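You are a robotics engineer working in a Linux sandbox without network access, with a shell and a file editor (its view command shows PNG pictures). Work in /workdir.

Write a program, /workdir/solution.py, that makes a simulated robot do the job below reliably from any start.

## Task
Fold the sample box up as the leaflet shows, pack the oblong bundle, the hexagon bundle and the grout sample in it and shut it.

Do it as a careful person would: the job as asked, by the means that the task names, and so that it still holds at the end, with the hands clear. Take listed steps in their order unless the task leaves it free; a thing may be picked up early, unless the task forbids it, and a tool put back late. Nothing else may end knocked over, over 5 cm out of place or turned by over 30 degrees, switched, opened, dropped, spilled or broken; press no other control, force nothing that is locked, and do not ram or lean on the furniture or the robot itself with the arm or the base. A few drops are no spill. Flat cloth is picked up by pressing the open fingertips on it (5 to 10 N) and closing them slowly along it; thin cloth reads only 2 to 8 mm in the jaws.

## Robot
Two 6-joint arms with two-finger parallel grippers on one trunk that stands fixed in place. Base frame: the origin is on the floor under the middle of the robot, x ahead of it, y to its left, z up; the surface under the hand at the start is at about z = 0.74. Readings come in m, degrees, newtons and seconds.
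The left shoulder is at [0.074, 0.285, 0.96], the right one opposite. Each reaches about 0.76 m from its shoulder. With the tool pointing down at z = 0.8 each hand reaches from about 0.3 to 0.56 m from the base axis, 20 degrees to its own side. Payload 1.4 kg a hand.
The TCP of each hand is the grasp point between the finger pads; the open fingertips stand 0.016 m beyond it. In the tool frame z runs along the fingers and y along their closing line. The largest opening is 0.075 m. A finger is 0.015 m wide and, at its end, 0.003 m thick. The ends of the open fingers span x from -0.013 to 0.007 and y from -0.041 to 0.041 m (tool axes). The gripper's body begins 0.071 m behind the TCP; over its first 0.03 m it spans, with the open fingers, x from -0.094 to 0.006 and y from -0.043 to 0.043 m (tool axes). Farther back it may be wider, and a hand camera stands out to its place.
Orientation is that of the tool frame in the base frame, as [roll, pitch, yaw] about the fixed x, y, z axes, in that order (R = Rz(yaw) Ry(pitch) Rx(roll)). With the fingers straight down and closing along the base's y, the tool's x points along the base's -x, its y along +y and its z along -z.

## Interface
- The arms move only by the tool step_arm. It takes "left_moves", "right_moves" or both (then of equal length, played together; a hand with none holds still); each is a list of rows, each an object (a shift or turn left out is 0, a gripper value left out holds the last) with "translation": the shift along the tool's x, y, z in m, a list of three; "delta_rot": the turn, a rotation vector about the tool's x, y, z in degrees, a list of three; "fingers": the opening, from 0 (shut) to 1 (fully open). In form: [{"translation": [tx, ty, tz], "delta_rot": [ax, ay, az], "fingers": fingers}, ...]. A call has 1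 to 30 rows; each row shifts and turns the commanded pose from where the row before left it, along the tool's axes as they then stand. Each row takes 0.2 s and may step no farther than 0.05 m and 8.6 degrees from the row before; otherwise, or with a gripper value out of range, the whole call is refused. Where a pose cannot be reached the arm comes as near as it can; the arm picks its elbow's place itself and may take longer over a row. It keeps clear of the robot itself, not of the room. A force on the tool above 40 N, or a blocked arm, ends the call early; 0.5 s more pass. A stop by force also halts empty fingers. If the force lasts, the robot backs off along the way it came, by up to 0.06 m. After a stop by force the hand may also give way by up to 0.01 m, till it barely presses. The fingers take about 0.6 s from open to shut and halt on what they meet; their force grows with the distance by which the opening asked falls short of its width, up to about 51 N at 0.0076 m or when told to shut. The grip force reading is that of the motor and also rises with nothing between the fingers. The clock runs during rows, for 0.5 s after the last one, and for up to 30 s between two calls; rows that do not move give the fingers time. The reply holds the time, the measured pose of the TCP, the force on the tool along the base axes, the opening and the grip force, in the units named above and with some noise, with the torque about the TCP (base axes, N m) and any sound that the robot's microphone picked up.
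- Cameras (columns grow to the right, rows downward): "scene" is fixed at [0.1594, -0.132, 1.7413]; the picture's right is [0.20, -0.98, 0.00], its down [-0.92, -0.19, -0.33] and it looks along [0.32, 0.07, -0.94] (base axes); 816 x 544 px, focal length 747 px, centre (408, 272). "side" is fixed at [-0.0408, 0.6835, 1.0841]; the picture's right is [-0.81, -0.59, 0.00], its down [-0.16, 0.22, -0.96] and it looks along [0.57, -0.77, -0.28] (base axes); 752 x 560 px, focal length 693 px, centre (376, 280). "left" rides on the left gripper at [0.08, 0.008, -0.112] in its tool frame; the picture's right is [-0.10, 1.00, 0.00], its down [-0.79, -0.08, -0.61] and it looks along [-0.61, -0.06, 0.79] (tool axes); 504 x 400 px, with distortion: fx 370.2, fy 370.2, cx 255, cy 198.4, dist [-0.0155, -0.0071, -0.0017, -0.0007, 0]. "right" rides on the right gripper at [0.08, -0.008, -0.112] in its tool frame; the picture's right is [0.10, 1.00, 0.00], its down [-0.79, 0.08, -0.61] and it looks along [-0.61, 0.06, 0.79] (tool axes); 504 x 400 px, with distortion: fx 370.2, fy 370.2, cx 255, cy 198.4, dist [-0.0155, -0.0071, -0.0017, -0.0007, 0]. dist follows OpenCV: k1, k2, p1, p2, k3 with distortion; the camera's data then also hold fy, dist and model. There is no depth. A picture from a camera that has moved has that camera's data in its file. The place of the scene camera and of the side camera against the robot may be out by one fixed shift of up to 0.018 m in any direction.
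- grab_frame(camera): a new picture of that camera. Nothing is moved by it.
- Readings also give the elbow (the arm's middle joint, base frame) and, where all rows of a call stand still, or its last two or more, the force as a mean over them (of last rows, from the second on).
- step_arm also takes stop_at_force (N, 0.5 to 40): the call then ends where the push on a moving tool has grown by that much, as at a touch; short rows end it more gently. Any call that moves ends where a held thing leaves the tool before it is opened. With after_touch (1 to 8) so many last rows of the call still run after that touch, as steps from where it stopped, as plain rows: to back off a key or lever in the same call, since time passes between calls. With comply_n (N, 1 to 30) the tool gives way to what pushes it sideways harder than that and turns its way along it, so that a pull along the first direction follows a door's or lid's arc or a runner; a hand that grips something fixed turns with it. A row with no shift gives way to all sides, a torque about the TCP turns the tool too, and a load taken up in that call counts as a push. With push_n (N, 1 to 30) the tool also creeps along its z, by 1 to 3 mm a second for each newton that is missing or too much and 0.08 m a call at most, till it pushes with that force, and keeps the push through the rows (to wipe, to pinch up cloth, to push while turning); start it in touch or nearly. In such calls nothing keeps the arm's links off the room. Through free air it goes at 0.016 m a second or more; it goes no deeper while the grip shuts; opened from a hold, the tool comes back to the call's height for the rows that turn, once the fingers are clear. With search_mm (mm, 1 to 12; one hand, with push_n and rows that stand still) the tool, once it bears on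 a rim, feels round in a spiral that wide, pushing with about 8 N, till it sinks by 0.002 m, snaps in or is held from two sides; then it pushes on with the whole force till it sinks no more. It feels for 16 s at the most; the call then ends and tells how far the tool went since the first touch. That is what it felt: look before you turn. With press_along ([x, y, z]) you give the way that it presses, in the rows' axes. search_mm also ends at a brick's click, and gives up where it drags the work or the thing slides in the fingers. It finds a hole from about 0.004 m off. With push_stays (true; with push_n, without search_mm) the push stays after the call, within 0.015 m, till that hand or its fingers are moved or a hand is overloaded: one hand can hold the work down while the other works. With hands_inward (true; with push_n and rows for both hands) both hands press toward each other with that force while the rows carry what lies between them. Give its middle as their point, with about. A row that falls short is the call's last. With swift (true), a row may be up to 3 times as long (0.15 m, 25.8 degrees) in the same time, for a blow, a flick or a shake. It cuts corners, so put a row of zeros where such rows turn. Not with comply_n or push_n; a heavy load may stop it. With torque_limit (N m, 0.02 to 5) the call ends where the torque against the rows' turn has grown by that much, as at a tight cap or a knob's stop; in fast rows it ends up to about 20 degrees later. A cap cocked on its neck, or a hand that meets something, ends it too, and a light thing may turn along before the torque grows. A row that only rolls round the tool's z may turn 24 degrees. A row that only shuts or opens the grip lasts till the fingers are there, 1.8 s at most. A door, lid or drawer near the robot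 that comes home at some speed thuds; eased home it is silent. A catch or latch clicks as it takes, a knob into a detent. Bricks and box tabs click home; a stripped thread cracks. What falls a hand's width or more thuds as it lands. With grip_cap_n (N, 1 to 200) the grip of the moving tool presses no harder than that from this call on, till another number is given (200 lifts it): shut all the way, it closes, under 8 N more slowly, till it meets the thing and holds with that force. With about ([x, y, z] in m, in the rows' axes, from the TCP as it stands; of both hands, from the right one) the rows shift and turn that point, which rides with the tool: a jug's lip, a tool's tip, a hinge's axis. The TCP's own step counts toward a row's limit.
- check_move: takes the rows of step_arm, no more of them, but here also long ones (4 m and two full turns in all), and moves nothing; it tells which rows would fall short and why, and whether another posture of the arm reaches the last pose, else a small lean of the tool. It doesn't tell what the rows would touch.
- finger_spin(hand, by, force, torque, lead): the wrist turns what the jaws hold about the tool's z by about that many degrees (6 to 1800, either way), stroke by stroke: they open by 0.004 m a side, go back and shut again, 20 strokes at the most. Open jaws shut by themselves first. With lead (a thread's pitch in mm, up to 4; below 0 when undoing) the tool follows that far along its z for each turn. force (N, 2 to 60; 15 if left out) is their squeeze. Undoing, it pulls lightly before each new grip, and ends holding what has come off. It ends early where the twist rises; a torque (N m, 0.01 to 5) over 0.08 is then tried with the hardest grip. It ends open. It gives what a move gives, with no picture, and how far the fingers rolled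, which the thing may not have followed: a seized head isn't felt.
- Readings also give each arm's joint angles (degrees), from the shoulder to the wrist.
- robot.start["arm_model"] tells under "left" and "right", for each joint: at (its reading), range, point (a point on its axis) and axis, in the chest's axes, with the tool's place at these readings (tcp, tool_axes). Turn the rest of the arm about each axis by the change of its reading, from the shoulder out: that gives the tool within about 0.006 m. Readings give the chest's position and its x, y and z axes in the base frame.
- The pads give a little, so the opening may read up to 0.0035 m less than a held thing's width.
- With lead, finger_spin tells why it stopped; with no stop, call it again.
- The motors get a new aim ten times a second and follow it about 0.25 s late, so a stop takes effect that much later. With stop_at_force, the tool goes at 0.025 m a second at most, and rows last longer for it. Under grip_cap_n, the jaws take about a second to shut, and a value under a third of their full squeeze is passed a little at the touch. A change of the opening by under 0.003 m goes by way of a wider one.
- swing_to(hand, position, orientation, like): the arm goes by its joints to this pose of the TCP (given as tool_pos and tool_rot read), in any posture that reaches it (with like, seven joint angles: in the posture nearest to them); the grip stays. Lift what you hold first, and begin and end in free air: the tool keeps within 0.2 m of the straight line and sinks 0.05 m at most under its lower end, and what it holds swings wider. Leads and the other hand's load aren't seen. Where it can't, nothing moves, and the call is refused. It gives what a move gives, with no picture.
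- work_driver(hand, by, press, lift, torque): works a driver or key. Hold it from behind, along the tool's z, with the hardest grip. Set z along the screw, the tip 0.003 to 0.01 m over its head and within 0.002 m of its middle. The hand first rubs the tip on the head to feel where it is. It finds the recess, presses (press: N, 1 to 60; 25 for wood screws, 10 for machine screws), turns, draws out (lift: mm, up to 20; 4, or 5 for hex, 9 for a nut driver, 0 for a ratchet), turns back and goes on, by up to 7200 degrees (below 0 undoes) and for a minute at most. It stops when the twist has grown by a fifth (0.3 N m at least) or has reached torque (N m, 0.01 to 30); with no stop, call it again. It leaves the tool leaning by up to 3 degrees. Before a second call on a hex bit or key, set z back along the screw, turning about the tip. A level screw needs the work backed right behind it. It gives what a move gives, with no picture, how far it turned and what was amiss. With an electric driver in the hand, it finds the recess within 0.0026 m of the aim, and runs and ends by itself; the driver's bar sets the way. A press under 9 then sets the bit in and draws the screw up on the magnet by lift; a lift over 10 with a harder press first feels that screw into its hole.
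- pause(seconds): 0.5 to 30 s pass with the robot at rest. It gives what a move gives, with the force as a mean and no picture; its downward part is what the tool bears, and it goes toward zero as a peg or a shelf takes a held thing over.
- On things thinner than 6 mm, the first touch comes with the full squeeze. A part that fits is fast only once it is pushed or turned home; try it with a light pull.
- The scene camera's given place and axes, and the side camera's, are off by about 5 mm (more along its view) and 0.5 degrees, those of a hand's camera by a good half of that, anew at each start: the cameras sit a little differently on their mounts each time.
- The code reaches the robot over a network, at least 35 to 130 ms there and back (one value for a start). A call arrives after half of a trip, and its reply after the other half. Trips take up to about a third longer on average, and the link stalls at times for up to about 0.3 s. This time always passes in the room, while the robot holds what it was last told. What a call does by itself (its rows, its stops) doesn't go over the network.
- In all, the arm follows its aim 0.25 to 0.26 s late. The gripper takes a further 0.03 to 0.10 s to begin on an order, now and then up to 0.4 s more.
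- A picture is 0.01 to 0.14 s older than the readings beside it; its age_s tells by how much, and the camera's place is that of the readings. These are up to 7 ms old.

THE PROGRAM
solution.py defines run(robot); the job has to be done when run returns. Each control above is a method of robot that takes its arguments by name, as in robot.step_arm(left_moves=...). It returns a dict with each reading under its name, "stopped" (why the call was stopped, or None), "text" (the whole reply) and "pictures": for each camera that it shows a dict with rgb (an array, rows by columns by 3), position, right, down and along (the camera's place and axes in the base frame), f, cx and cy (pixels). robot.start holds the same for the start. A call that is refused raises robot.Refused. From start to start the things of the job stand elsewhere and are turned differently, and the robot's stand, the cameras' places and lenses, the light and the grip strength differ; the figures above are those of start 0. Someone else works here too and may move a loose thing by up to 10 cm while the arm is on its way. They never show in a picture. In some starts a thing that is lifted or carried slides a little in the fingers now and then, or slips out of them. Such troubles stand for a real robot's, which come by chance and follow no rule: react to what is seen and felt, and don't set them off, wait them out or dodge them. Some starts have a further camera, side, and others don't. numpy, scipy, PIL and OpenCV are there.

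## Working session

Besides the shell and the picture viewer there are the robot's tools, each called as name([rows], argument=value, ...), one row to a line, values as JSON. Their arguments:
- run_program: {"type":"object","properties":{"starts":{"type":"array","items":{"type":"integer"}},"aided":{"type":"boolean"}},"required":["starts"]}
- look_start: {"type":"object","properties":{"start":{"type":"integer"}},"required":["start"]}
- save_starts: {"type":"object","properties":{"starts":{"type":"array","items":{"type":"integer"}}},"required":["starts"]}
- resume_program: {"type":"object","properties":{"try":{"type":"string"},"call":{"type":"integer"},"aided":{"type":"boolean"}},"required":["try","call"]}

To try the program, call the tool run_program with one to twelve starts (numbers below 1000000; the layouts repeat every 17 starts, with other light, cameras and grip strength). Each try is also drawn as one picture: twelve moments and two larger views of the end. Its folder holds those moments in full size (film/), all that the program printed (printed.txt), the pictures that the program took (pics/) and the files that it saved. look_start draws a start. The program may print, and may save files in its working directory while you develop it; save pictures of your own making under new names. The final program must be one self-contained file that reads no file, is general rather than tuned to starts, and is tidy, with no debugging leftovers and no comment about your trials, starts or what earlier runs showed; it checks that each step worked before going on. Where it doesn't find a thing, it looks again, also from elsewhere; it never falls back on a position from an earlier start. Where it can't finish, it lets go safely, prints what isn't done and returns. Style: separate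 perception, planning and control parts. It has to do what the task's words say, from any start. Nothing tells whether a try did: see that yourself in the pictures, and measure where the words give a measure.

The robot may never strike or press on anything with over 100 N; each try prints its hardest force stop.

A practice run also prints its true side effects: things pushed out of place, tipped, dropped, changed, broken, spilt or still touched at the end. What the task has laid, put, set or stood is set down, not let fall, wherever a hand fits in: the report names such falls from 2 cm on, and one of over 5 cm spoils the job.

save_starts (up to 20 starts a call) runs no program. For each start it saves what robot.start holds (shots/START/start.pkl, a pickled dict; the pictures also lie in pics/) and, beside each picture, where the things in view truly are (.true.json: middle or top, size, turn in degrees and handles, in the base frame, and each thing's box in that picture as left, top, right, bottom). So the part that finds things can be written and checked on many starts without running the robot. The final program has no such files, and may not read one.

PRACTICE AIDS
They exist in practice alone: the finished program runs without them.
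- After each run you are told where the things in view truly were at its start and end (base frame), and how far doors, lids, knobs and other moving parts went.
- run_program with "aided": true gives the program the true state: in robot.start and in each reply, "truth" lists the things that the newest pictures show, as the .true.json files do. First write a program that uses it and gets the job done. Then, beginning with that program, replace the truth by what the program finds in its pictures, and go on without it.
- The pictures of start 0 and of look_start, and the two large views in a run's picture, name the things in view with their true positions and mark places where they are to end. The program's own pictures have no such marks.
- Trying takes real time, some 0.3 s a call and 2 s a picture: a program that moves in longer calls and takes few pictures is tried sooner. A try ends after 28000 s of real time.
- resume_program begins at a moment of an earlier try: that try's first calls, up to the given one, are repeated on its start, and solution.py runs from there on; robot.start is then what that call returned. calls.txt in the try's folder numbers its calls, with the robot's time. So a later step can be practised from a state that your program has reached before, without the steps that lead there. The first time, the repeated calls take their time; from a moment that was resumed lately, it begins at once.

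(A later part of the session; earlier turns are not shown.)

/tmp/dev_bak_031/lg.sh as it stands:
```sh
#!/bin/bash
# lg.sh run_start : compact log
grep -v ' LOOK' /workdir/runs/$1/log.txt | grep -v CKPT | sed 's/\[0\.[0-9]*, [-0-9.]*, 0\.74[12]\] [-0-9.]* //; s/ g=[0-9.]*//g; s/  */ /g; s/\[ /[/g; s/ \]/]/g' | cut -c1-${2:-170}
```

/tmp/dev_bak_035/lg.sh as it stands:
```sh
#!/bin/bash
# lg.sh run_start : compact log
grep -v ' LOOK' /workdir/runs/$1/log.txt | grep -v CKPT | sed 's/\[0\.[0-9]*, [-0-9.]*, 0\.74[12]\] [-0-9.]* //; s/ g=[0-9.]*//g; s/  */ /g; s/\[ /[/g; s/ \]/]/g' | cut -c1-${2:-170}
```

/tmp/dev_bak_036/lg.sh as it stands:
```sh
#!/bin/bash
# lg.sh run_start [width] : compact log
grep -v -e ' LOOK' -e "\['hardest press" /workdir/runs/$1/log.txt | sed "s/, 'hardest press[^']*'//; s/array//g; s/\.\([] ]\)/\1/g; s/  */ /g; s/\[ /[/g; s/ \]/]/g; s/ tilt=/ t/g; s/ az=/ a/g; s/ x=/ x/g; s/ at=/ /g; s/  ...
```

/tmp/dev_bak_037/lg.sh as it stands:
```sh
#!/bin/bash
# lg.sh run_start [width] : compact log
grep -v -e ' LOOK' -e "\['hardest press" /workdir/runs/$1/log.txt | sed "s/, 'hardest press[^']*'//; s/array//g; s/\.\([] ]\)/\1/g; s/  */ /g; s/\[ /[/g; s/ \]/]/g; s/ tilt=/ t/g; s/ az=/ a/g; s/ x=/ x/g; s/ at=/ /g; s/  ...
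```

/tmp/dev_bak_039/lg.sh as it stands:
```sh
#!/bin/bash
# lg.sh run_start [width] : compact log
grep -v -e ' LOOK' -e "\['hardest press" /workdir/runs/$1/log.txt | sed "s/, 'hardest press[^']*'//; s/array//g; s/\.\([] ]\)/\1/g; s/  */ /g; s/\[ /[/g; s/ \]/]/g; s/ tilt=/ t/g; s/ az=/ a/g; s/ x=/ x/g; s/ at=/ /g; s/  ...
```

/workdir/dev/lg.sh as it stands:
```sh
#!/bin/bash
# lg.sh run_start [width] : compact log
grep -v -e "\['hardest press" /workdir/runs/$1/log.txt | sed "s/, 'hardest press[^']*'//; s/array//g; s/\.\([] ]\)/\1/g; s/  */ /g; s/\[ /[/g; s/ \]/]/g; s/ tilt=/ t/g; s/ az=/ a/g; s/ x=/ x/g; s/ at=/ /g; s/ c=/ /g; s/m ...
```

run_program(starts=[119,120,121,122,123,124,125,126], aided=true)

```text
start 119: the program ran to its end; ended at 1162 s after 980 calls; force stops 0; side effects: none; picture: runs/049_start119/film.png
truly, at the start (base frame, m): sample box middle [0.415, -0.011, 0.741], turned 27.0 degrees; oblong bundle middle [0.444, -0.365, 0.75], turned -12.0 degrees; sample box inside top [0.415, -0.009, 0.743], turned 27.0 degrees; hexagon bundle middle [0.358, -0.232, 0.75], turned 76.0 degrees; grout sample middle [0.57, -0.247, 0.755], turned -47.0 degrees; sample box left back ear middle [0.263, 0.033, 0.741], turned to 0.0 degrees (shut 90.0, open 0.0); sample box back wall middle [0.368, 0.085, 0.741], turned to -0.0 degrees (shut 90.0, open 0.0); sample box left side middle [0.311, -0.063, 0.741], turned to 0.0 degrees (shut 90.0, open 0.0); sample box left lid wing middle [0.225, 0.132, 0.741], turned to 0.0 degrees (shut 90.0, open 0.0); sample box lid middle [0.322, 0.177, 0.741], turned to -0.0 degrees (shut 90.0, open 0.0); sample box left front ear middle [0.359, -0.159, 0.741], turned to -0.0 degrees (shut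 90.0, open 0.0); sample box right back ear middle [0.472, 0.137, 0.741], turned to 0.0 degrees (shut 90.0, open 0.0); sample box lid flap middle [0.278, 0.264, 0.741], turned to 0.0 degrees (shut 90.0, open 0.0); sample box front wall middle [0.463, -0.107, 0.741], turned to -0.0 degrees (shut 90.0, open 0.0); sample box right lid wing middle [0.416, 0.227, 0.741], turned to 0.0 degrees (shut 90.0, open 0.0); sample box right side middle [0.52, 0.042, 0.741], turned to 0.0 degrees (shut 90.0, open 0.0)
truly, at the end (base frame, m): sample box middle [0.453, -0.118, 0.741], turned -3.0 degrees; oblong bundle middle [0.417, -0.103, 0.753], turned 87.0 degrees; sample box inside top [0.453, -0.116, 0.743], turned -3.0 degrees; hexagon bundle middle [0.488, -0.078, 0.753], turned -149.0 degrees; grout sample middle [0.488, -0.142, 0.758], turned -57.0 degrees; sample box wall top middle [0.449, -0.196, 0.793], turned to 87.6 degrees (shut 90.0, open 0.0); sample box lid middle [0.453, -0.111, 0.792], turned to 92.7 degrees (shut 90.0, open 0.0); sample box lid flap middle [0.449, -0.188, 0.771], turned to 87.0 degrees (shut 90.0, open 0.0); sample box inner wall middle [0.449, -0.192, 0.768], turned to 91.6 degrees (shut 90.0, open 0.0); sample box front wall middle [0.449, -0.199, 0.767], turned to 89.4 degrees (shut 90.0, open 0.0); sample box left front ear middle [0.386, -0.193, 0.767], turned to 89.6 degrees (shut 90.0, open 0.0); sample box right front ear middle [0.511, -0.199, 0.767], turned to 89.6 degrees (shut 90.0, open 0.0); sample box left lid wing middle [0.37, -0.11, 0.773], turned to 102.1 degrees (shut 90.0, open 0.0); sample box left side middle [0.361, -0.113, 0.767], turned to 89.5 degrees (shut 90.0, open 0.0); sample box right lid wing middle [0.538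, -0.118, 0.773], turned to 96.1 degrees (shut 90.0, open 0.0); sample box right side middle [0.544, -0.122, 0.767], turned to 89.4 degrees (shut 90.0, open 0.0)
truly, parts that move: sample box left back ear turns from 90 (shut) to 0 (open) degrees: 0 at the start, -29.9 to 149.6 on the way, 89.4 at the end; sample box back wall turns from 90 (shut) to 0 (open) degrees: -0 at the start, -2 to 90.5 on the way, 87.6 at the end; sample box left side turns from 90 (shut) to 0 (open) degrees: 0 at the start, 0 to 147.3 on the way, 89.5 at the end; sample box left lid wing turns from 90 (shut) to 0 (open) degrees: 0 at the start, 0 to 172 on the way, 102.1 at the end; sample box lid turns from 90 (shut) to 0 (open) degrees: -0 at the start, -0.5 to 92.7 on the way, 92.7 at the end; sample box left front ear turns from 90 (shut) to 0 (open) degrees: -0 at the start, -29.9 to 150.3 on the way, 89.6 at the end; sample box right back ear turns from 90 (shut) to 0 (open) degrees: 0 at the start, -24.5 to 150 on the way, 89.4 at the end; sample box lid flap turns from 90 (shut) to 0 (open) degrees: 0 at the start, 0 to 120.1 on the way, 87 at the end

start 120: the program ran to its end; ended at 1253 s after 1007 calls; force stops 0; side effects: none; picture: runs/049_start120/film.png
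truly, at the start (base frame, m): sample box middle [0.468, 0.131, 0.741], turned -18.0 degrees; oblong bundle middle [0.649, -0.332, 0.75], turned 0.0 degrees; sample box inside top [0.469, 0.133, 0.743], turned -18.0 degrees; hexagon bundle middle [0.409, -0.141, 0.75], turned 158.0 degrees; grout sample middle [0.619, -0.149, 0.755], turned 9.0 degrees; sample box left side middle [0.357, 0.167, 0.741], turned to 0.0 degrees (shut 90.0, open 0.0); sample box left front ear middle [0.324, 0.064, 0.741], turned to -0.0 degrees (shut 90.0, open 0.0); sample box left back ear middle [0.389, 0.269, 0.741], turned to 0.0 degrees (shut 90.0, open 0.0); sample box inner wall middle [0.418, -0.025, 0.741], turned to -0.0 degrees (shut 90.0, open 0.0); sample box front wall middle [0.436, 0.029, 0.741], turned to -0.0 degrees (shut 90.0, open 0.0); sample box wall top middle [0.427, 0.002, 0.741], turned to -0.0 degrees (shut 90.0, open 0.0); sample box back wall middle [0.501, 0.234, 0.741], turned to -0.0 degrees (shut 90.0, open 0.0); sample box right front ear middle [0.547, -0.007, 0.741], turned to -0.0 degrees (shut 90.0, open 0.0); sample box left lid wing middle [0.431, 0.366, 0.741], turned to 0.0 degrees (shut 90.0, open 0.0); sample box right side middle [0.58, 0.096, 0.741], turned to 0.0 degrees (shut 90.0, open 0.0); sample box lid middle [0.532, 0.331, 0.741], turned to 0.0 degrees (shut 90.0, open 0.0)
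truly, at the end (base frame, m): sample box middle [0.45, -0.102, 0.741], turned 0.0 degrees; oblong bundle middle [0.41, -0.09, 0.753], turned 91.0 degrees; grout sample middle [0.486, -0.127, 0.758], turned -151.0 degrees; sample box wall top middle [0.45, -0.181, 0.793], turned to 86.2 degrees (shut 90.0, open 0.0); sample box lid middle [0.45, -0.095, 0.793], turned to 92.2 degrees (shut 90.0, open 0.0); sample box lid flap middle [0.45, -0.173, 0.772], turned to 87.5 degrees (shut 90.0, open 0.0); sample box inner wall middle [0.45, -0.177, 0.768], turned to 93.0 degrees (shut 90.0, open 0.0); sample box front wall middle [0.45, -0.184, 0.767], turned to 89.4 degrees (shut 90.0, open 0.0); sample box left front ear middle [0.388, -0.181, 0.767], turned to 89.6 degrees (shut 90.0, open 0.0); sample box right front ear middle [0.513, -0.181, 0.767], turned to 89.6 degrees (shut 90.0, open 0.0); sample box left lid wing middle [0.366, -0.099, 0.774], turned to 100.7 degrees (shut 90.0, open 0.0); sample box left side middle [0.358, -0.103, 0.767], turned to 89.7 degrees (shut 90.0, open 0.0); sample box right lid wing middle [0.536, -0.098, 0.773], turned to 93.7 degrees (shut 90.0, open 0.0); sample box right side middle [0.542, -0.102, 0.767], turned to 89.5 degrees (shut 90.0, open 0.0); sample box back wall middle [0.45, -0.02, 0.767], turned to 87.5 degrees (shut 90.0, open 0.0); sample box left back ear middle [0.386, -0.024, 0.767], turned to 89.4 degrees (shut 90.0, open 0.0)
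truly, parts that move: sample box left side turns from 90 (shut) to 0 (open) degrees: 0 at the start, 0 to 153.2 on the way, 89.7 at the end; sample box left front ear turns from 90 (shut) to 0 (open) degrees: -0 at the start, -53.5 to 150.1 on the way, 89.6 at the end; sample box left back ear turns from 90 (shut) to 0 (open) degrees: 0 at the start, -49 to 150 on the way, 89.4 at the end; sample box inner wall turns from 90 (shut) to 0 (open) degrees: -0 at the start, -0 to 137.9 on the way, 93 at the end; sample box front wall turns from 90 (shut) to 0 (open) degrees: -0 at the start, -0.3 to 90.6 on the way, 89.4 at the end; sample box wall top turns from 90 (shut) to 0 (open) degrees: -0 at the start, -0 to 87.3 on the way, 86.2 at the end; sample box back wall turns from 90 (shut) to 0 (open) degrees: -0 at the start, -0.9 to 90.5 on the way, 87.5 at the end; sample box right front ear turns from 90 (shut) to 0 (open) degrees: -0 at the start, -27.9 to 150.1 on the way, 89.6 at the end

start 121: the program ran to its end; ended at 1431 s after 1200 calls; force stops 0; side effects: none; picture: runs/049_start121/film.png
truly, at the start (base frame, m): sample box middle [0.468, 0.097, 0.741], turned 4.0 degrees; oblong bundle middle [0.384, -0.218, 0.75], turned -109.0 degrees; sample box inside top [0.467, 0.099, 0.743], turned 4.0 degrees; hexagon bundle middle [0.684, -0.162, 0.75], turned 31.0 degrees; grout sample middle [0.3, -0.131, 0.755], turned 171.0 degrees; sample box left side middle [0.351, 0.089, 0.741], turned to 0.0 degrees (shut 90.0, open 0.0); sample box left back ear middle [0.343, 0.196, 0.741], turned to 0.0 degrees (shut 90.0, open 0.0); sample box left front ear middle [0.359, -0.018, 0.741], turned to -0.0 degrees (shut 90.0,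 open 0.0); sample box back wall middle [0.46, 0.204, 0.741], turned to -0.0 degrees (shut 90.0, open 0.0); sample box front wall middle [0.475, -0.01, 0.741], turned to -0.0 degrees (shut 90.0, open 0.0); sample box left lid wing middle [0.346, 0.302, 0.741], turned to 0.0 degrees (shut 90.0, open 0.0); sample box wall top middle [0.477, -0.038, 0.741], turned to -0.0 degrees (shut 90.0, open 0.0); sample box inner wall middle [0.479, -0.067, 0.741], turned to -0.0 degrees (shut 90.0, open 0.0); sample box lid middle [0.453, 0.306, 0.741], turned to 0.0 degrees (shut 90.0, open 0.0); sample box right side middle [0.584, 0.106, 0.741], turned to 0.0 degrees (shut 90.0, open 0.0); sample box right back ear middle [0.577, 0.212, 0.741], turned to 0.0 degrees (shut 90.0, open 0.0)
truly, at the end (base frame, m): sample box middle [0.397, -0.066, 0.741], turned 35.0 degrees; oblong bundle middle [0.417, -0.039, 0.753], turned -56.0 degrees; hexagon bundle middle [0.34, -0.054, 0.753], turned -8.0 degrees; sample box wall top middle [0.443, -0.13, 0.793], turned to 87.1 degrees (shut 90.0, open 0.0); sample box lid middle [0.393, -0.06, 0.795], turned to 90.6 degrees (shut 90.0, open 0.0); sample box lid flap middle [0.438, -0.123, 0.777], turned to 88.7 degrees (shut 90.0, open 0.0); sample box left front ear middle [0.392, -0.166, 0.767], turned to 89.6 degrees (shut 90.0, open 0.0); sample box inner wall middle [0.441, -0.127, 0.768], turned to 92.1 degrees (shut 90.0, open 0.0); sample box front wall middle [0.445, -0.132, 0.767], turned to 89.4 degrees (shut 90.0, open 0.0); sample box left lid wing middle [0.328, -0.111, 0.776], turned to 103.0 degrees (shut 90.0, open 0.0); sample box left side middle [0.323, -0.119, 0.767], turned to 89.4 degrees (shut 90.0, open 0.0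); sample box right front ear middle [0.494, -0.093, 0.767], turned to 89.6 degrees (shut 90.0, open 0.0); sample box right lid wing middle [0.464, -0.014, 0.776], turned to 97.8 degrees (shut 90.0, open 0.0); sample box left back ear middle [0.3, -0.039, 0.767], turned to 89.4 degrees (shut 90.0, open 0.0); sample box right side middle [0.472, -0.013, 0.767], turned to 89.4 degrees (shut 90.0, open 0.0); sample box back wall middle [0.349, 0.002, 0.767], turned to 87.4 degrees (shut 90.0, open 0.0)
truly, parts that move: sample box left side turns from 90 (shut) to 0 (open) degrees: 0 at the start, 0 to 142.3 on the way, 89.4 at the end; sample box left back ear turns from 90 (shut) to 0 (open) degrees: 0 at the start, -16.9 to 149.7 on the way, 89.4 at the end; sample box left front ear turns from 90 (shut) to 0 (open) degrees: -0 at the start, -16.9 to 150.2 on the way, 89.6 at the end; sample box back wall turns from 90 (shut) to 0 (open) degrees: -0 at the start, -0.9 to 90.5 on the way, 87.4 at the end; sample box front wall turns from 90 (shut) to 0 (open) degrees: -0 at the start, -0.3 to 90.5 on the way, 89.4 at the end; sample box left lid wing turns from 90 (shut) to 0 (open) degrees: 0 at the start, 0 to 172 on the way, 103 at the end; sample box wall top turns from 90 (shut) to 0 (open) degrees: -0 at the start, -0 to 89 on the way, 87.1 at the end; sample box inner wall turns from 90 (shut) to 0 (open) degrees: -0 at the start, -0 to 127.8 on the way, 92.1 at the end

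start 122: the program ran to its end; ended at 1379 s after 1124 calls; force stops 3, the hardest at 40 N; side effects: none; picture: runs/049_start122/film.png
truly, at the start (base frame, m): sample box middle [0.386, 0.162, 0.741], turned 14.0 degrees; oblong bundle middle [0.377, -0.187, 0.75], turned -127.0 degrees; sample box inside top [0.385, 0.164, 0.743], turned 14.0 degrees; hexagon bundle middle [0.243, -0.056, 0.75], turned 60.0 degrees; grout sample middle [0.504, -0.123, 0.755], turned -17.0 degrees; sample box left front ear middle [0.299, 0.029, 0.741], turned to -0.0 degrees (shut 90.0, open 0.0); sample box inner wall middle [0.427, 0.003, 0.741], turned to -0.0 degrees (shut 90.0, open 0.0); sample box wall top middle [0.42, 0.03, 0.741], turned to -0.0 degrees (shut 90.0, open 0.0); sample box left side middle [0.272, 0.133, 0.741], turned to 0.0 degrees (shut 90.0, open 0.0); sample box front wall middle [0.413, 0.058, 0.741], turned to -0.0 degrees (shut 90.0, open 0.0); sample box left back ear middle [0.246, 0.236, 0.741], turned to 0.0 degrees (shut 90.0, open 0.0); sample box back wall middle [0.359, 0.266, 0.741], turned to -0.0 degrees (shut 90.0, open 0.0); sample box right side middle [0.499, 0.192, 0.741], turned to 0.0 degrees (shut 90.0, open 0.0); sample box left lid wing middle [0.229, 0.341, 0.741], turned to 0.0 degrees (shut 90.0, open 0.0); sample box right front ear middle [0.526, 0.087, 0.741], turned to -0.0 degrees (shut 90.0, open 0.0); sample box lid middle [0.334, 0.365, 0.741], turned to 0.0 degrees (shut 90.0, open 0.0)
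truly, at the end (base frame, m): sample box middle [0.432, -0.108, 0.741], turned -4.0 degrees; oblong bundle middle [0.469, -0.096, 0.753], turned -93.0 degrees; sample box inside top [0.432, -0.106, 0.743], turned -4.0 degrees; hexagon bundle middle [0.399, -0.061, 0.753], turned 75.0 degrees; grout sample middle [0.392, -0.13, 0.758], turned 16.0 degrees; sample box wall top middle [0.426, -0.186, 0.793], turned to 87.4 degrees (shut 90.0, open 0.0); sample box lid middle [0.432, -0.101, 0.792], turned to 92.5 degrees (shut 90.0, open 0.0); sample box lid flap middle [0.427, -0.178, 0.771], turned to 87.2 degrees (shut 90.0, open 0.0); sample box inner wall middle [0.427, -0.182, 0.768], turned to 91.8 degrees (shut 90.0, open 0.0); sample box front wall middle [0.426, -0.189, 0.767], turned to 89.4 degrees (shut 90.0, open 0.0); sample box left front ear middle [0.364, -0.182, 0.767], turned to 89.6 degrees (shut 90.0, open 0.0); sample box left lid wing middle [0.349, -0.098, 0.773], turned to 102.3 degrees (shut 90.0, open 0.0); sample box right lid wing middle [0.515, -0.109, 0.773], turned to 100.6 degrees (shut 90.0, open 0.0); sample box left side middle [0.34, -0.101, 0.767], turned to 90.1 degrees (shut 90.0, open 0.0); sample box right side middle [0.523, -0.114, 0.767], turned to 90.6 degrees (shut 90.0, open 0.0); sample box back wall middle [0.437, -0.025, 0.767], turned to 87.6 degrees (shut 90.0, open 0.0)
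truly, parts that move: sample box left front ear turns from 90 (shut) to 0 (open) degrees: -0 at the start, -37.3 to 150 on the way, 89.6 at the end; sample box inner wall turns from 90 (shut) to 0 (open) degrees: -0 at the start, -0 to 138.2 on the way, 91.8 at the end; sample box wall top turns from 90 (shut) to 0 (open) degrees: -0 at the start, -0 to 90 on the way, 87.4 at the end; sample box left side turns from 90 (shut) to 0 (open) degrees: 0 at the start, 0 to 150.1 on the way, 90.1 at the end; sample box front wall turns from 90 (shut) to 0 (open) degrees: -0 at the start, -1.2 to 90.6 on the way, 89.4 at the end; sample box left back ear turns from 90 (shut) to 0 (open) degrees: 0 at the start, -42.1 to 150.3 on the way, 89.5 at the end; sample box back wall turns from 90 (shut) to 0 (open) degrees: -0 at the start, -1.9 to 90.5 on the way, 87.6 at the end; sample box right side turns from 90 (shut) to 0 (open) degrees: 0 at the start, 0 to 159.5 on the way, 90.6 at the end

start 123: the program ran to its end; ended at 1547 s after 1263 calls; force stops 4, the hardest at 40 N; side effects: none; picture: runs/049_start123/film.png
truly, at the start (base frame, m): sample box middle [0.311, 0.165, 0.741], turned -18.0 degrees; oblong bundle middle [0.37, -0.219, 0.75], turned 160.0 degrees; sample box inside top [0.311, 0.166, 0.743], turned -18.0 degrees; hexagon bundle middle [0.319, -0.109, 0.75], turned 167.0 degrees; grout sample middle [0.614, -0.173, 0.755], turned 133.0 degrees; sample box front wall middle [0.279, 0.062, 0.741], turned to -0.0 degrees (shut 90.0, open 0.0); sample box wall top middle [0.27, 0.035, 0.741], turned to -0.0 degrees (shut 90.0, open 0.0); sample box right side middle [0.423, 0.129, 0.741], turned to 0.0 degrees (shut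 90.0, open 0.0); sample box right front ear middle [0.39, 0.027, 0.741], turned to -0.0 degrees (shut 90.0, open 0.0); sample box inner wall middle [0.261, 0.008, 0.741], turned to -0.0 degrees (shut 90.0, open 0.0); sample box left side middle [0.199, 0.2, 0.741], turned to 0.0 degrees (shut 90.0, open 0.0); sample box left front ear middle [0.167, 0.097, 0.741], turned to -0.0 degrees (shut 90.0, open 0.0); sample box back wall middle [0.343, 0.267, 0.741], turned to -0.0 degrees (shut 90.0, open 0.0); sample box right back ear middle [0.455, 0.231, 0.741], turned to 0.0 degrees (shut 90.0, open 0.0); sample box left back ear middle [0.231, 0.302, 0.741], turned to 0.0 degrees (shut 90.0, open 0.0); leaflet middle [0.615, 0.106, 0.873], turned -85.0 degrees
truly, at the end (base frame, m): sample box middle [0.372, -0.176, 0.741], turned -11.0 degrees; oblong bundle middle [0.412, -0.172, 0.753], turned -102.0 degrees; sample box inside top [0.372, -0.174, 0.743], turned -11.0 degrees; hexagon bundle middle [0.346, -0.131, 0.753], turned -1.0 degrees; grout sample middle [0.333, -0.191, 0.758], turned 120.0 degrees; sample box wall top middle [0.357, -0.253, 0.793], turned to 87.2 degrees (shut 90.0, open 0.0); sample box lid flap middle [0.359, -0.245, 0.777], turned to 88.8 degrees (shut 90.0, open 0.0); sample box lid middle [0.374, -0.169, 0.795], turned to 90.5 degrees (shut 90.0, open 0.0); sample box inner wall middle [0.358, -0.249, 0.768], turned to 92.0 degrees (shut 90.0, open 0.0); sample box front wall middle [0.357, -0.256, 0.767], turned to 89.4 degrees (shut 90.0, open 0.0); sample box left front ear middle [0.296, -0.241, 0.767], turned to 89.6 degrees (shut 90.0, open 0.0); sample box right front ear middle [0.418, -0.265, 0.767], turned to 89.6 degrees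 (shut 90.0, open 0.0); sample box left lid wing middle [0.29, -0.157, 0.776], turned to 99.1 degrees (shut 90.0, open 0.0); sample box left side middle [0.282, -0.158, 0.767], turned to 90.0 degrees (shut 90.0, open 0.0); sample box right lid wing middle [0.455, -0.189, 0.776], turned to 98.6 degrees (shut 90.0, open 0.0); sample box right side middle [0.462, -0.193, 0.767], turned to 90.2 degrees (shut 90.0, open 0.0)
truly, parts that move: sample box front wall turns from 90 (shut) to 0 (open) degrees: -0 at the start, -0.3 to 90.6 on the way, 89.4 at the end; sample box wall top turns from 90 (shut) to 0 (open) degrees: -0 at the start, -0 to 89.4 on the way, 87.2 at the end; sample box right side turns from 90 (shut) to 0 (open) degrees: 0 at the start, 0 to 159.2 on the way, 90.2 at the end; sample box right front ear turns from 90 (shut) to 0 (open) degrees: -0 at the start, -73 to 149.9 on the way, 89.6 at the end; sample box inner wall turns from 90 (shut) to 0 (open) degrees: -0 at the start, -0 to 133.5 on the way, 92 at the end; sample box left side turns from 90 (shut) to 0 (open) degrees: 0 at the start, 0 to 143.9 on the way, 90 at the end; sample box left front ear turns from 90 (shut) to 0 (open) degrees: -0 at the start, -16.6 to 150.1 on the way, 89.6 at the end; sample box back wall turns from 90 (shut) to 0 (open) degrees: -0 at the start, -0.8 to 90.5 on the way, 87.4 at the end

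start 124: the program ran to its end; ended at 1419 s after 1159 calls; force stops 0; side effects: none; picture: runs/049_start124/film.png
truly, at the start (base frame, m): sample box middle [0.359, 0.128, 0.741], turned 54.0 degrees; oblong bundle middle [0.662, 0.043, 0.75], turned -24.0 degrees; sample box inside top [0.358, 0.129, 0.743], turned 54.0 degrees; hexagon bundle middle [0.569, -0.095, 0.75], turned 142.0 degrees; grout sample middle [0.526, -0.173, 0.755], turned 129.0 degrees; sample box back wall middle [0.272, 0.19, 0.741], turned to -0.0 degrees (shut 90.0, open 0.0); sample box right side middle [0.428, 0.222, 0.741], turned to 0.0 degrees (shut 90.0, open 0.0); sample box right back ear middle [0.341, 0.285, 0.741], turned to 0.0 degrees (shut 90.0, open 0.0); sample box front wall middle [0.446, 0.065, 0.741], turned to -0.0 degrees (shut 90.0, open 0.0); sample box left side middle [0.291, 0.033, 0.741], turned to 0.0 degrees (shut 90.0, open 0.0); sample box right front ear middle [0.515, 0.159, 0.741], turned to -0.0 degrees (shut 90.0, open 0.0); sample box left back ear middle [0.204, 0.095, 0.741], turned to 0.0 degrees (shut 90.0, open 0.0); sample box wall top middle [0.47, 0.048, 0.741], turned to -0.0 degrees (shut 90.0, open 0.0); sample box lid middle [0.19, 0.25, 0.741], turned to 0.0 degrees (shut 90.0, open 0.0); sample box right lid wing middle [0.25, 0.339, 0.741], turned to 0.0 degrees (shut 90.0, open 0.0); sample box inner wall middle [0.493, 0.031, 0.741], turned to -0.0 degrees (shut 90.0, open 0.0)
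truly, at the end (base frame, m): sample box middle [0.419, -0.039, 0.741], turned 40.0 degrees; oblong bundle middle [0.383, -0.054, 0.753], turned -50.0 degrees; sample box inside top [0.418, -0.038, 0.743], turned 40.0 degrees; hexagon bundle middle [0.42, 0.011, 0.753], turned -150.0 degrees; grout sample middle [0.459, -0.034, 0.758], turned -69.0 degrees; sample box right lid wing middle [0.481, 0.018, 0.77], turned to 98.3 degrees (shut 90.0, open 0.0); sample box right side middle [0.488, 0.02, 0.767], turned to 90.3 degrees (shut 90.0, open 0.0); sample box right back ear middle [0.416, 0.061, 0.767], turned to 89.5 degrees (shut 90.0, open 0.0); sample box lid middle [0.415, -0.035, 0.789], turned to 93.7 degrees (shut 90.0, open 0.0); sample box back wall middle [0.366, 0.023, 0.767], turned to 88.5 degrees (shut 90.0, open 0.0); sample box right front ear middle [0.517, -0.059, 0.767], turned to 89.6 degrees (shut 90.0, open 0.0); sample box wall top middle [0.47, -0.099, 0.793], turned to 87.5 degrees (shut 90.0, open 0.0); sample box left side middle [0.349, -0.099, 0.767], turned to 89.6 degrees (shut 90.0, open 0.0); sample box lid flap middle [0.465, -0.093, 0.765], turned to 86.2 degrees (shut 90.0, open 0.0); sample box inner wall middle [0.468, -0.096, 0.768], turned to 91.7 degrees (shut 90.0, open 0.0); sample box left front ear middle [0.422, -0.139, 0.767], turned to 89.6 degrees (shut 90.0, open 0.0)
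truly, parts that move: sample box back wall turns from 90 (shut) to 0 (open) degrees: -0 at the start, -0.7 to 90.5 on the way, 88.5 at the end; sample box right side turns from 90 (shut) to 0 (open) degrees: 0 at the start, 0 to 158.4 on the way, 90.3 at the end; sample box right back ear turns from 90 (shut) to 0 (open) degrees: 0 at the start, -70 to 150.5 on the way, 89.5 at the end; sample box front wall turns from 90 (shut) to 0 (open) degrees: -0 at the start, -0.4 to 90.6 on the way, 89.4 at the end; sample box left side turns from 90 (shut) to 0 (open) degrees: 0 at the start, 0 to 143.5 on the way, 89.6 at the end; sample box right front ear turns from 90 (shut) to 0 (open) degrees: -0 at the start, -70 to 150.2 on the way, 89.6 at the end; sample box left back ear turns from 90 (shut) to 0 (open) degrees: 0 at the start, -20.2 to 149.3 on the way, 89.5 at the end; sample box wall top turns from 90 (shut) to 0 (open) degrees: -0 at the start, -0 to 88.8 on the way, 87.5 at the end

start 125: the program ran to its end; ended at 1228 s after 1058 calls; force stops 0; side effects: none; picture: runs/049_start125/film.png
truly, at the start (base frame, m): sample box middle [0.405, 0.032, 0.741], turned -18.0 degrees; oblong bundle middle [0.535, -0.259, 0.75], turned -61.0 degrees; sample box inside top [0.405, 0.033, 0.743], turned -18.0 degrees; hexagon bundle middle [0.381, -0.212, 0.75], turned -151.0 degrees; grout sample middle [0.598, -0.146, 0.755], turned 53.0 degrees; sample box left side middle [0.294, 0.069, 0.741], turned to 0.0 degrees (shut 90.0, open 0.0); sample box left front ear middle [0.26, -0.033, 0.741], turned to -0.0 degrees (shut 90.0, open 0.0); sample box left back ear middle [0.328, 0.17, 0.741], turned to 0.0 degrees (shut 90.0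, open 0.0); sample box inner wall middle [0.353, -0.124, 0.741], turned to -0.0 degrees (shut 90.0, open 0.0); sample box wall top middle [0.362, -0.097, 0.741], turned to -0.0 degrees (shut 90.0, open 0.0); sample box front wall middle [0.371, -0.07, 0.741], turned to -0.0 degrees (shut 90.0, open 0.0); sample box back wall middle [0.439, 0.133, 0.741], turned to -0.0 degrees (shut 90.0, open 0.0); sample box right front ear middle [0.482, -0.107, 0.741], turned to -0.0 degrees (shut 90.0, open 0.0); sample box left lid wing middle [0.371, 0.267, 0.741], turned to 0.0 degrees (shut 90.0, open 0.0); sample box lid middle [0.471, 0.23, 0.741], turned to 0.0 degrees (shut 90.0, open 0.0); sample box right side middle [0.516, -0.005, 0.741], turned to 0.0 degrees (shut 90.0, open 0.0)
truly, at the end (base frame, m): sample box middle [0.399, -0.04, 0.741], turned 29.0 degrees; oblong bundle middle [0.362, -0.047, 0.753], turned 119.0 degrees; sample box inside top [0.398, -0.039, 0.743], turned 29.0 degrees; hexagon bundle middle [0.412, 0.014, 0.753], turned 59.0 degrees; grout sample middle [0.444, -0.045, 0.758], turned -31.0 degrees; sample box wall top middle [0.436, -0.109, 0.793], turned to 81.6 degrees (shut 90.0, open 0.0); sample box lid middle [0.396, -0.035, 0.789], turned to 94.1 degrees (shut 90.0, open 0.0); sample box inner wall middle [0.435, -0.106, 0.768], turned to 97.5 degrees (shut 90.0, open 0.0); sample box left front ear middle [0.382, -0.139, 0.767], turned to 89.6 degrees (shut 90.0, open 0.0); sample box front wall middle [0.438, -0.112, 0.767], turned to 89.5 degrees (shut 90.0, open 0.0); sample box lid flap middle [0.433, -0.102, 0.765], turned to 85.8 degrees (shut 90.0, open 0.0); sample box left lid wing middle [0.323, -0.077, 0.77], turned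 to 98.2 degrees (shut 90.0, open 0.0); sample box left side middle [0.318, -0.084, 0.767], turned to 89.6 degrees (shut 90.0, open 0.0); sample box right front ear middle [0.491, -0.079, 0.767], turned to 89.6 degrees (shut 90.0, open 0.0); sample box right lid wing middle [0.471, 0.004, 0.77], turned to 98.0 degrees (shut 90.0, open 0.0); sample box right side middle [0.479, 0.003, 0.767], turned to 90.2 degrees (shut 90.0, open 0.0)
truly, parts that move: sample box left side turns from 90 (shut) to 0 (open) degrees: 0 at the start, 0 to 147 on the way, 89.6 at the end; sample box left front ear turns from 90 (shut) to 0 (open) degrees: -0 at the start, -29 to 149.3 on the way, 89.6 at the end; sample box left back ear turns from 90 (shut) to 0 (open) degrees: 0 at the start, -26.5 to 149.8 on the way, 89.5 at the end; sample box inner wall turns from 90 (shut) to 0 (open) degrees: -0 at the start, -0 to 137.9 on the way, 97.5 at the end; sample box wall top turns from 90 (shut) to 0 (open) degrees: -0 at the start, -0 to 83.6 on the way, 81.6 at the end; sample box front wall turns from 90 (shut) to 0 (open) degrees: -0 at the start, -0.3 to 90.6 on the way, 89.5 at the end; sample box back wall turns from 90 (shut) to 0 (open) degrees: -0 at the start, -3.5 to 90.5 on the way, 88.3 at the end; sample box right front ear turns from 90 (shut) to 0 (open) degrees: -0 at the start, -69.7 to 149.5 on the way, 89.6 at the end

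start 126: the program ran to its end; ended at 1341 s after 1108 calls; force stops 0; side effects: none; picture: runs/049_start126/film.png
truly, at the start (base frame, m): sample box middle [0.443, 0.143, 0.741], turned -9.0 degrees; oblong bundle middle [0.386, -0.288, 0.75], turned -101.0 degrees; sample box inside top [0.443, 0.145, 0.743], turned -9.0 degrees; hexagon bundle middle [0.457, -0.166, 0.75], turned 74.0 degrees; grout sample middle [0.518, -0.301, 0.755], turned 31.0 degrees; sample box left side middle [0.328, 0.162, 0.741], turned to 0.0 degrees (shut 90.0, open 0.0); sample box left front ear middle [0.311, 0.056, 0.741], turned to -0.0 degrees (shut 90.0, open 0.0); sample box front wall middle [0.426, 0.038, 0.741], turned to -0.0 degrees (shut 90.0, open 0.0); sample box wall top middle [0.422, 0.009, 0.741], turned to -0.0 degrees (shut 90.0, open 0.0); sample box left back ear middle [0.345, 0.267, 0.741], turned to 0.0 degrees (shut 90.0, open 0.0); sample box inner wall middle [0.417, -0.019, 0.741], turned to -0.0 degrees (shut 90.0, open 0.0); sample box back wall middle [0.46, 0.249, 0.741], turned to -0.0 degrees (shut 90.0, open 0.0); sample box right side middle [0.559, 0.125, 0.741], turned to 0.0 degrees (shut 90.0, open 0.0); sample box right front ear middle [0.542, 0.019, 0.741], turned to -0.0 degrees (shut 90.0, open 0.0); sample box left lid wing middle [0.372, 0.37, 0.741], turned to 0.0 degrees (shut 90.0, open 0.0); sample box lid middle [0.477, 0.35, 0.741], turned to 0.0 degrees (shut 90.0, open 0.0)
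truly, at the end (base frame, m): sample box middle [0.446, -0.081, 0.741], turned 4.0 degrees; oblong bundle middle [0.483, -0.068, 0.753], turned -87.0 degrees; sample box inside top [0.445, -0.079, 0.743], turned 4.0 degrees; sample box wall top middle [0.45, -0.159, 0.793], turned to 85.5 degrees (shut 90.0, open 0.0); sample box lid middle [0.445, -0.074, 0.791], turned to 93.5 degrees (shut 90.0, open 0.0); sample box lid flap middle [0.45, -0.151, 0.768], turned to 86.3 degrees (shut 90.0, open 0.0); sample box inner wall middle [0.45, -0.155, 0.768], turned to 93.7 degrees (shut 90.0, open 0.0); sample box front wall middle [0.451, -0.162, 0.767], turned to 89.5 degrees (shut 90.0, open 0.0); sample box left front ear middle [0.389, -0.163, 0.767], turned to 89.6 degrees (shut 90.0, open 0.0); sample box right front ear middle [0.513, -0.155, 0.767], turned to 89.6 degrees (shut 90.0, open 0.0); sample box left lid wing middle [0.363, -0.082, 0.772], turned to 102.6 degrees (shut 90.0, open 0.0); sample box left side middle [0.355, -0.086, 0.767], turned to 90.8 degrees (shut 90.0, open 0.0); sample box right lid wing middle [0.53, -0.071, 0.771], turned to 95.8 degrees (shut 90.0, open 0.0); sample box right side middle [0.537, -0.075, 0.767], turned to 89.5 degrees (shut 90.0, open 0.0); sample box back wall middle [0.44, 0.002, 0.767], turned to 87.7 degrees (shut 90.0, open 0.0); sample box left back ear middle [0.378, -0.006, 0.767], turned to 89.5 degrees (shut 90.0, open 0.0)
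truly, parts that move: sample box left side turns from 90 (shut) to 0 (open) degrees: 0 at the start, 0 to 159.5 on the way, 90.8 at the end; sample box left front ear turns from 90 (shut) to 0 (open) degrees: -0 at the start, -73.9 to 149.2 on the way, 89.6 at the end; sample box front wall turns from 90 (shut) to 0 (open) degrees: -0 at the start, -0.3 to 90.5 on the way, 89.5 at the end; sample box wall top turns from 90 (shut) to 0 (open) degrees: -0 at the start, -0.1 to 87.9 on the way, 85.5 at the end; sample box left back ear turns from 90 (shut) to 0 (open) degrees: 0 at the start, -73.9 to 150 on the way, 89.5 at the end; sample box inner wall turns from 90 (shut) to 0 (open) degrees: -0 at the start, -0 to 126.6 on the way, 93.7 at the end; sample box back wall turns from 90 (shut) to 0 (open) degrees: -0 at the start, -1.2 to 90.5 on the way, 87.7 at the end; sample box right side turns from 90 (shut) to 0 (open) degrees: 0 at the start, 0 to 139.3 on the way, 89.5 at the end
```

```bash
cd /workdir; for s in 119 120 121 122 123 124 125 126; do echo "== $s"; dev/lg.sh 049_start$s 130 | grep -v -e '^P ' -e '^ ' -e '^[0-9]* L ' -e '^DONE' -e "^The box"; dev/lg.sh 049_start$s 120 | grep -e "FORCE" | cut -c1-60 | tr '\n' ' '; dev/lg.sh 049_start$s 140 | awk '/DONE packing the grout/{p=1} p' | grep -e "^P" -e " L .*flap" -e tucked -e pressed | sed 's/ l: w.*//; s/L [lrs]* .* box//; s/top=[0-9/]*//; s/inner=[0-9/]*//' | cut -c1-75; done
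```

```text
== 119
P 827 raise 0.31 l 0.31 -50.0 t24 a90 x-140 | -
P 866 tuck 1.92 r 1.86 -30.0 t28 a-180 x180 | l 0.06 -30.0 t12 a90 x-151
 956 tucked back=86 flap=120 lid=80 2
 971 pressed back=88 flap=87 lid=93 2
== 120
P 868 raise 0.28 l 0.28 -50.0 t24 a90 x-140 | -
P 907 tuck 1.77 r 1.70 -30.0 t28 a-180 x180 | l 0.07 -30.0 t12 a120 x-150
 985 tucked back=88 flap=118  lid=81  2
 998 pressed fbe=90 flap=88  lid=92  2
== 121
packing the oblong bundle: it has been moved
P 903 raise 0.32 l 0.32 -50.0 t24 a90 x-140 | -
P 940 slide [39 -4 30] 1 0.12 r 0.12 [-122 -55 0] t0 a-0 x-90 | -
P 953 slide [37 -10 0] 1 0.12 r 0.12 [-122 -55 0] t0 a-180 x-90 | -
P 966 flap bend {'back': 43.002645947849224, 'lid': 20.69867425862245, 'fla
987  1 20 3 back=44/44 lid=18/18 flap=4/2
P 987 slide [39 -4 40] 1 1.10 r 1.10 [-122 55 0] t27 a-90 x-90 | -
P 1000 flap bend {'back': 40, 'lid': 15, 'flap': 122} 2.29 r 1.99 [0 308 0]
1021  -2 21 2 back=42/41 lid=17/18 flap=61/59
P 1021 raise 0.21 l 0.21 50.0 t16 a90 x-159 | -
P 1055 tuck 0.73 r 0.62 0.0 t21 a-180 x180 | l 0.11 0.0 t12 a60 x179
 1176 tucked flap=125 lid=76 2
 1191 pressed back=90 flap=89 lid=91 2
== 122
 >> 105 ['stopped in row 4 (left hand): FORCE at 40 N']  >> 138 ['stopped in row 2 (left hand): FORCE at 40 N']  >> 648 ['stopped in row 2 (left hand): FORCE at 40 N'] P 982 raise 0.30 l 0.30 -50.0 t24 a90 x-140 | -
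P 1020 tuck 1.66 r 1.60 -30.0 t28 a-180 x180 | l 0.06 -30.0 t12 a90 x-151
 1104 tucked flap=120 lid=78 nw=102 2
 1115 pressed flap=88 lid=92 nw=102 2
== 123
moving the samples aside: it is not where it was
the far side: its edge did not come up
looking at the box: no free way
the near wing: a move was stopped: stopped in row 30 (left hand): the arm was blocked (arm near the other arm)
 >> 102 ['stopped (right hand): FORCE at 40 N']  >> 267 ['stopped in row 7 (right hand): FORCE at 40 N']  >> 358 ['stopped in row 4 (left hand): FORCE at 40 N']  >> 848 ['stopped in row 3 (left hand): FORCE at 40 N'] P 1118 raise 0.34 l 0.34 -50.0 t24 a90 x-140 | -
P 1156 tuck 0.81 r 0.65 0.0 t21 a-180 x180 | l 0.16 0.0 t24 a90 x-154
 1243 tucked back=90 flap=125 lid=76 2
 1254 pressed back=90 flap=89 lid=91 2
== 124
moving the samples aside: it is not where it was
P 909 raise 0.38 l 0.38 -50.0 t24 a112 x-138 | -
P 948 slide [41 -4 40] 1 0.12 r 0.12 [-122 -55 0] t1 a-180 x-90 | -
P 966 flap bend {'back': 44.24304490895632, 'lid': 20.548805912822466, 'fla
988  -1 1 0 back=43/42 lid=18/19 flap=7/6
P 988 flap bend {'back': 40, 'lid': 15, 'flap': 122} 1.25 r 0.95 [0 308 0] 
1009  -1 1 0 back=43/41 lid=16/19 flap=60/59
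P 1009 raise 0.21 l 0.21 50.0 t16 a90 x-159 | -
P 1044 tuck 1.50 r 1.09 0.0 t21 a-180 x180 | l 0.36 0.0 t36 a60 x19
 1131 tucked back=86 flap=120 lid=80 2
 1144 pressed back=90 flap=87 lid=93 nbe=91 2
== 125
TEST no way to bend the flap
P 865 raise 0.30 l 0.30 -50.0 t24 a90 x-140 | -
P 902 slide [39 -4 30] 1 0.13 r 0.13 [-122 -55 0] t0 a-180 x-90 | -
P 916 slide [39 -4 30] 1 0.12 r 0.12 [-122 0 0] t9 a-92 x90 | -
P 932 flap bend {'back': 43.310737578800236, 'lid': 22.13718778422539, 'fla
P 939 tuck 0.67 r 0.56 0.0 t21 a-180 x180 | l 0.11 0.0 t12 a60 x179
 1036 tucked back=88 flap=116  lid=79  2
 1049 pressed back=89 flap=86  lid=94  2
== 126
P 951 raise 0.29 l 0.29 -50.0 t24 a90 x-140 | -
P 990 tuck 1.56 r 1.49 -30.0 t28 a-180 x180 | l 0.07 -30.0 t12 a120 x-150
 1086 tucked back=88 flap=124  lid=78  2
 1099 pressed back=89 flap=87  lid=93  2
1108  0 -17 -3 back=88/88 lid=85/94 flap=92/86 nbe=85/90
```

```bash
cd /workdir; dev/lg.sh 049_start123 170 | grep -B9 -A6 "was stopped: stopped in row 30" ; echo; dev/lg.sh 049_start123 130 | awk '/DONE moving/{p=1} /DONE the far side/{exit} p' | grep -v " L [lrs]* [0-9 -]* box [0-9 -]*$" | head -40
```

```text
 783 towed 2 r: w=2.3 [2 -3 1]
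787 L rls 85-6 0-0 125-0 box -1 5 0 
P 787 slide [43 -10 10] 1 0.00 r 0.00 [-122 0 0] t0 a-0 x-90 | -
792 L lrs 114-0 93-0 122-0 box -1 5 0 
 796 pinched 2 r: w=2.2 [-3 -1 0]
 797 towed 2 r: w=2.2 [-1 0 0]
801 L rls 64-6 80-0 95-0 box 0 6 0 
P 801 lift near wing 27 0.05 l 0.05 [-62 200 3] t7 a106 x82 | -
 >> 803 ['stopped in row 30 (left hand): the arm was blocked (arm near the other arm)']
the near wing: a move was stopped: stopped in row 30 (left hand): the arm was blocked (arm near the other arm)
809 L lrs 125-0 75-2 77-0 box 0 6 0 nbe=88/88 nw=-0/0~20 fbe=89/89 fw=101
814 L lrs 76-0 94-5 100-0 box 0 6 0 nw=-0/0~20
819 L lrs 153-0 120-1 135-0 box 0 5 0 nw=-1
P 819 slide [37 -16 -10] 1 0.07 r 0.07 [-122 0 0] t9 a86 x-90 | -
825 L lrs 19-0 53-0 115-0 box 0 5 0 
 830 pinched 2 r: w=2.4 [-1 -1 -0]

DONE moving the samples aside 75 t=77 cpu=7
P 75 slide [29 -4 -10] 1 -0.14 l -0.14 [0 35 3] t0 a-180 x75 | -
 84 towed 0 l: w=75.2 [-1 9 -2]
P 88 lift far 27 0.84 r 0.84 [74 -28 3] t7 a-74 x-98 | -
 101 rolled 0 r: w=61.7 [4 4 2]
 >> 102 ['stopped (right hand): FORCE at 40 N']
107 L rls 13-1 61-2 89-12 box -2 5 0 far=11/18
 114 rolled 0 r: w=48.0 [-7 -1 0]
119 L rls 18-1 65-1 88-9 box -1 4 0 far=9/13
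 126 rolled 0 r: w=47.7 [-7 -3 0]
131 L rls 11-1 56-1 89-13 box -2 5 0 far=5/13
 138 rolled 0 r: w=48.9 [-8 -1 -0]
143 L rls 10-1 46-9 80-16 box 1 5 1 far=-2/13
P 144 lift far 27 0.84 r 0.84 [74 0 3] t7 a-74 x-98 | -
149 L lrs 50-5 61-1 88-16 box 0 5 0 far=1/13
152 L rs 24-3 84-17 box 0 5 0 far=2/13
 159 rolled 0 r: w=47.4 [-14 -4 -3]
164 L rls 39-1 64-1 80-24 AMISS 1.0*** box -2 5 1 far=7/13
 171 rolled 0 r: w=48.7 [-17 -7 -4]
176 L rls 25-1 57-0 74-33 AMISS 1.5*** box -1 5 0 far=6/13
 183 rolled 0 r: w=47.5 [-19 -12 -3]
188 L rls 22-1 56-1 71-36 AMISS 1.6*** box -1 5 1 far=6/13
 195 rolled 0 r: w=47.5 [-20 -14 -2]
200 L rls 32-1 56-1 73-36 AMISS 1.6*** box -1 5 0 far=10/13
207 L lrs 43-0 99-29 56-35 AMISS 1.8*** box -1 5 0 
212 L lrs 100-6 89-0 84-37 AMISS 1.5*** box -2 5 0 
217 L lrs 51-1 62-1 74-41 AMISS 1.8*** box -1 5 0 
the far side: its edge did not come up
 >> 219 ['right hand would fall short: row 1 (row 1: joint 4, 5 at its end (1 is at the shoulder); short by 0.03 m and 15.0 degree
 >> 220 ['right hand would fall short: row 1, 2, 3, 4, 5, 6, 7, 8 (row 1: joint 4, 5 at its end (1 is at the shoulder); short by 0
 >> 221 ['right hand would fall short: row 1 (row 1: joint 4, 5 at its end (1 is at the shoulder); short by 0.03 m and 15.0 degree
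 >> 222 ['right hand would fall short: row 1 (row 1: joint 4, 5 at its end (1 is at the shoulder); short by 0.03 m and 15.0 degree
 >> 223 ['right hand would fall short: row 1, 2 (row 1: joint 4, 5 at its end (1 is at the shoulder); short by 0.036 m and 17.0 de
 >> 224 ['right hand would fall short: row 1 (row 1: joint 4, 5 at its end (1 is at the shoulder); short by 0.03 m and 15.0 degree
looking at the box: no free way
 >> 225 ['right OOR: row 1 (row 1: joint 4, 5 at its end (1 is at the shoulder); short by 0.009 m and 5.0 degrees)']
231 L lrs 46-17 64-0 69-37 AMISS 1.7*** box -1 5 0 far=2/13 ffe=-0/0~20 fbe=-0/0~20
236 L lrs 42-4 45-1 52-36 AMISS 2.0*** box -2 4 0 far=1/13 ffe=-0/0~20 fbe=8/0
241 L lrs 83-2 74-38 90-37 AMISS 1.7*** box -2 5 0 far=6/13 ffe=4/0
P 241 slide [29 -13 -20] 1 -0.08 r -0.08 [0 35 3] t0 a-180 x-90 | -
```

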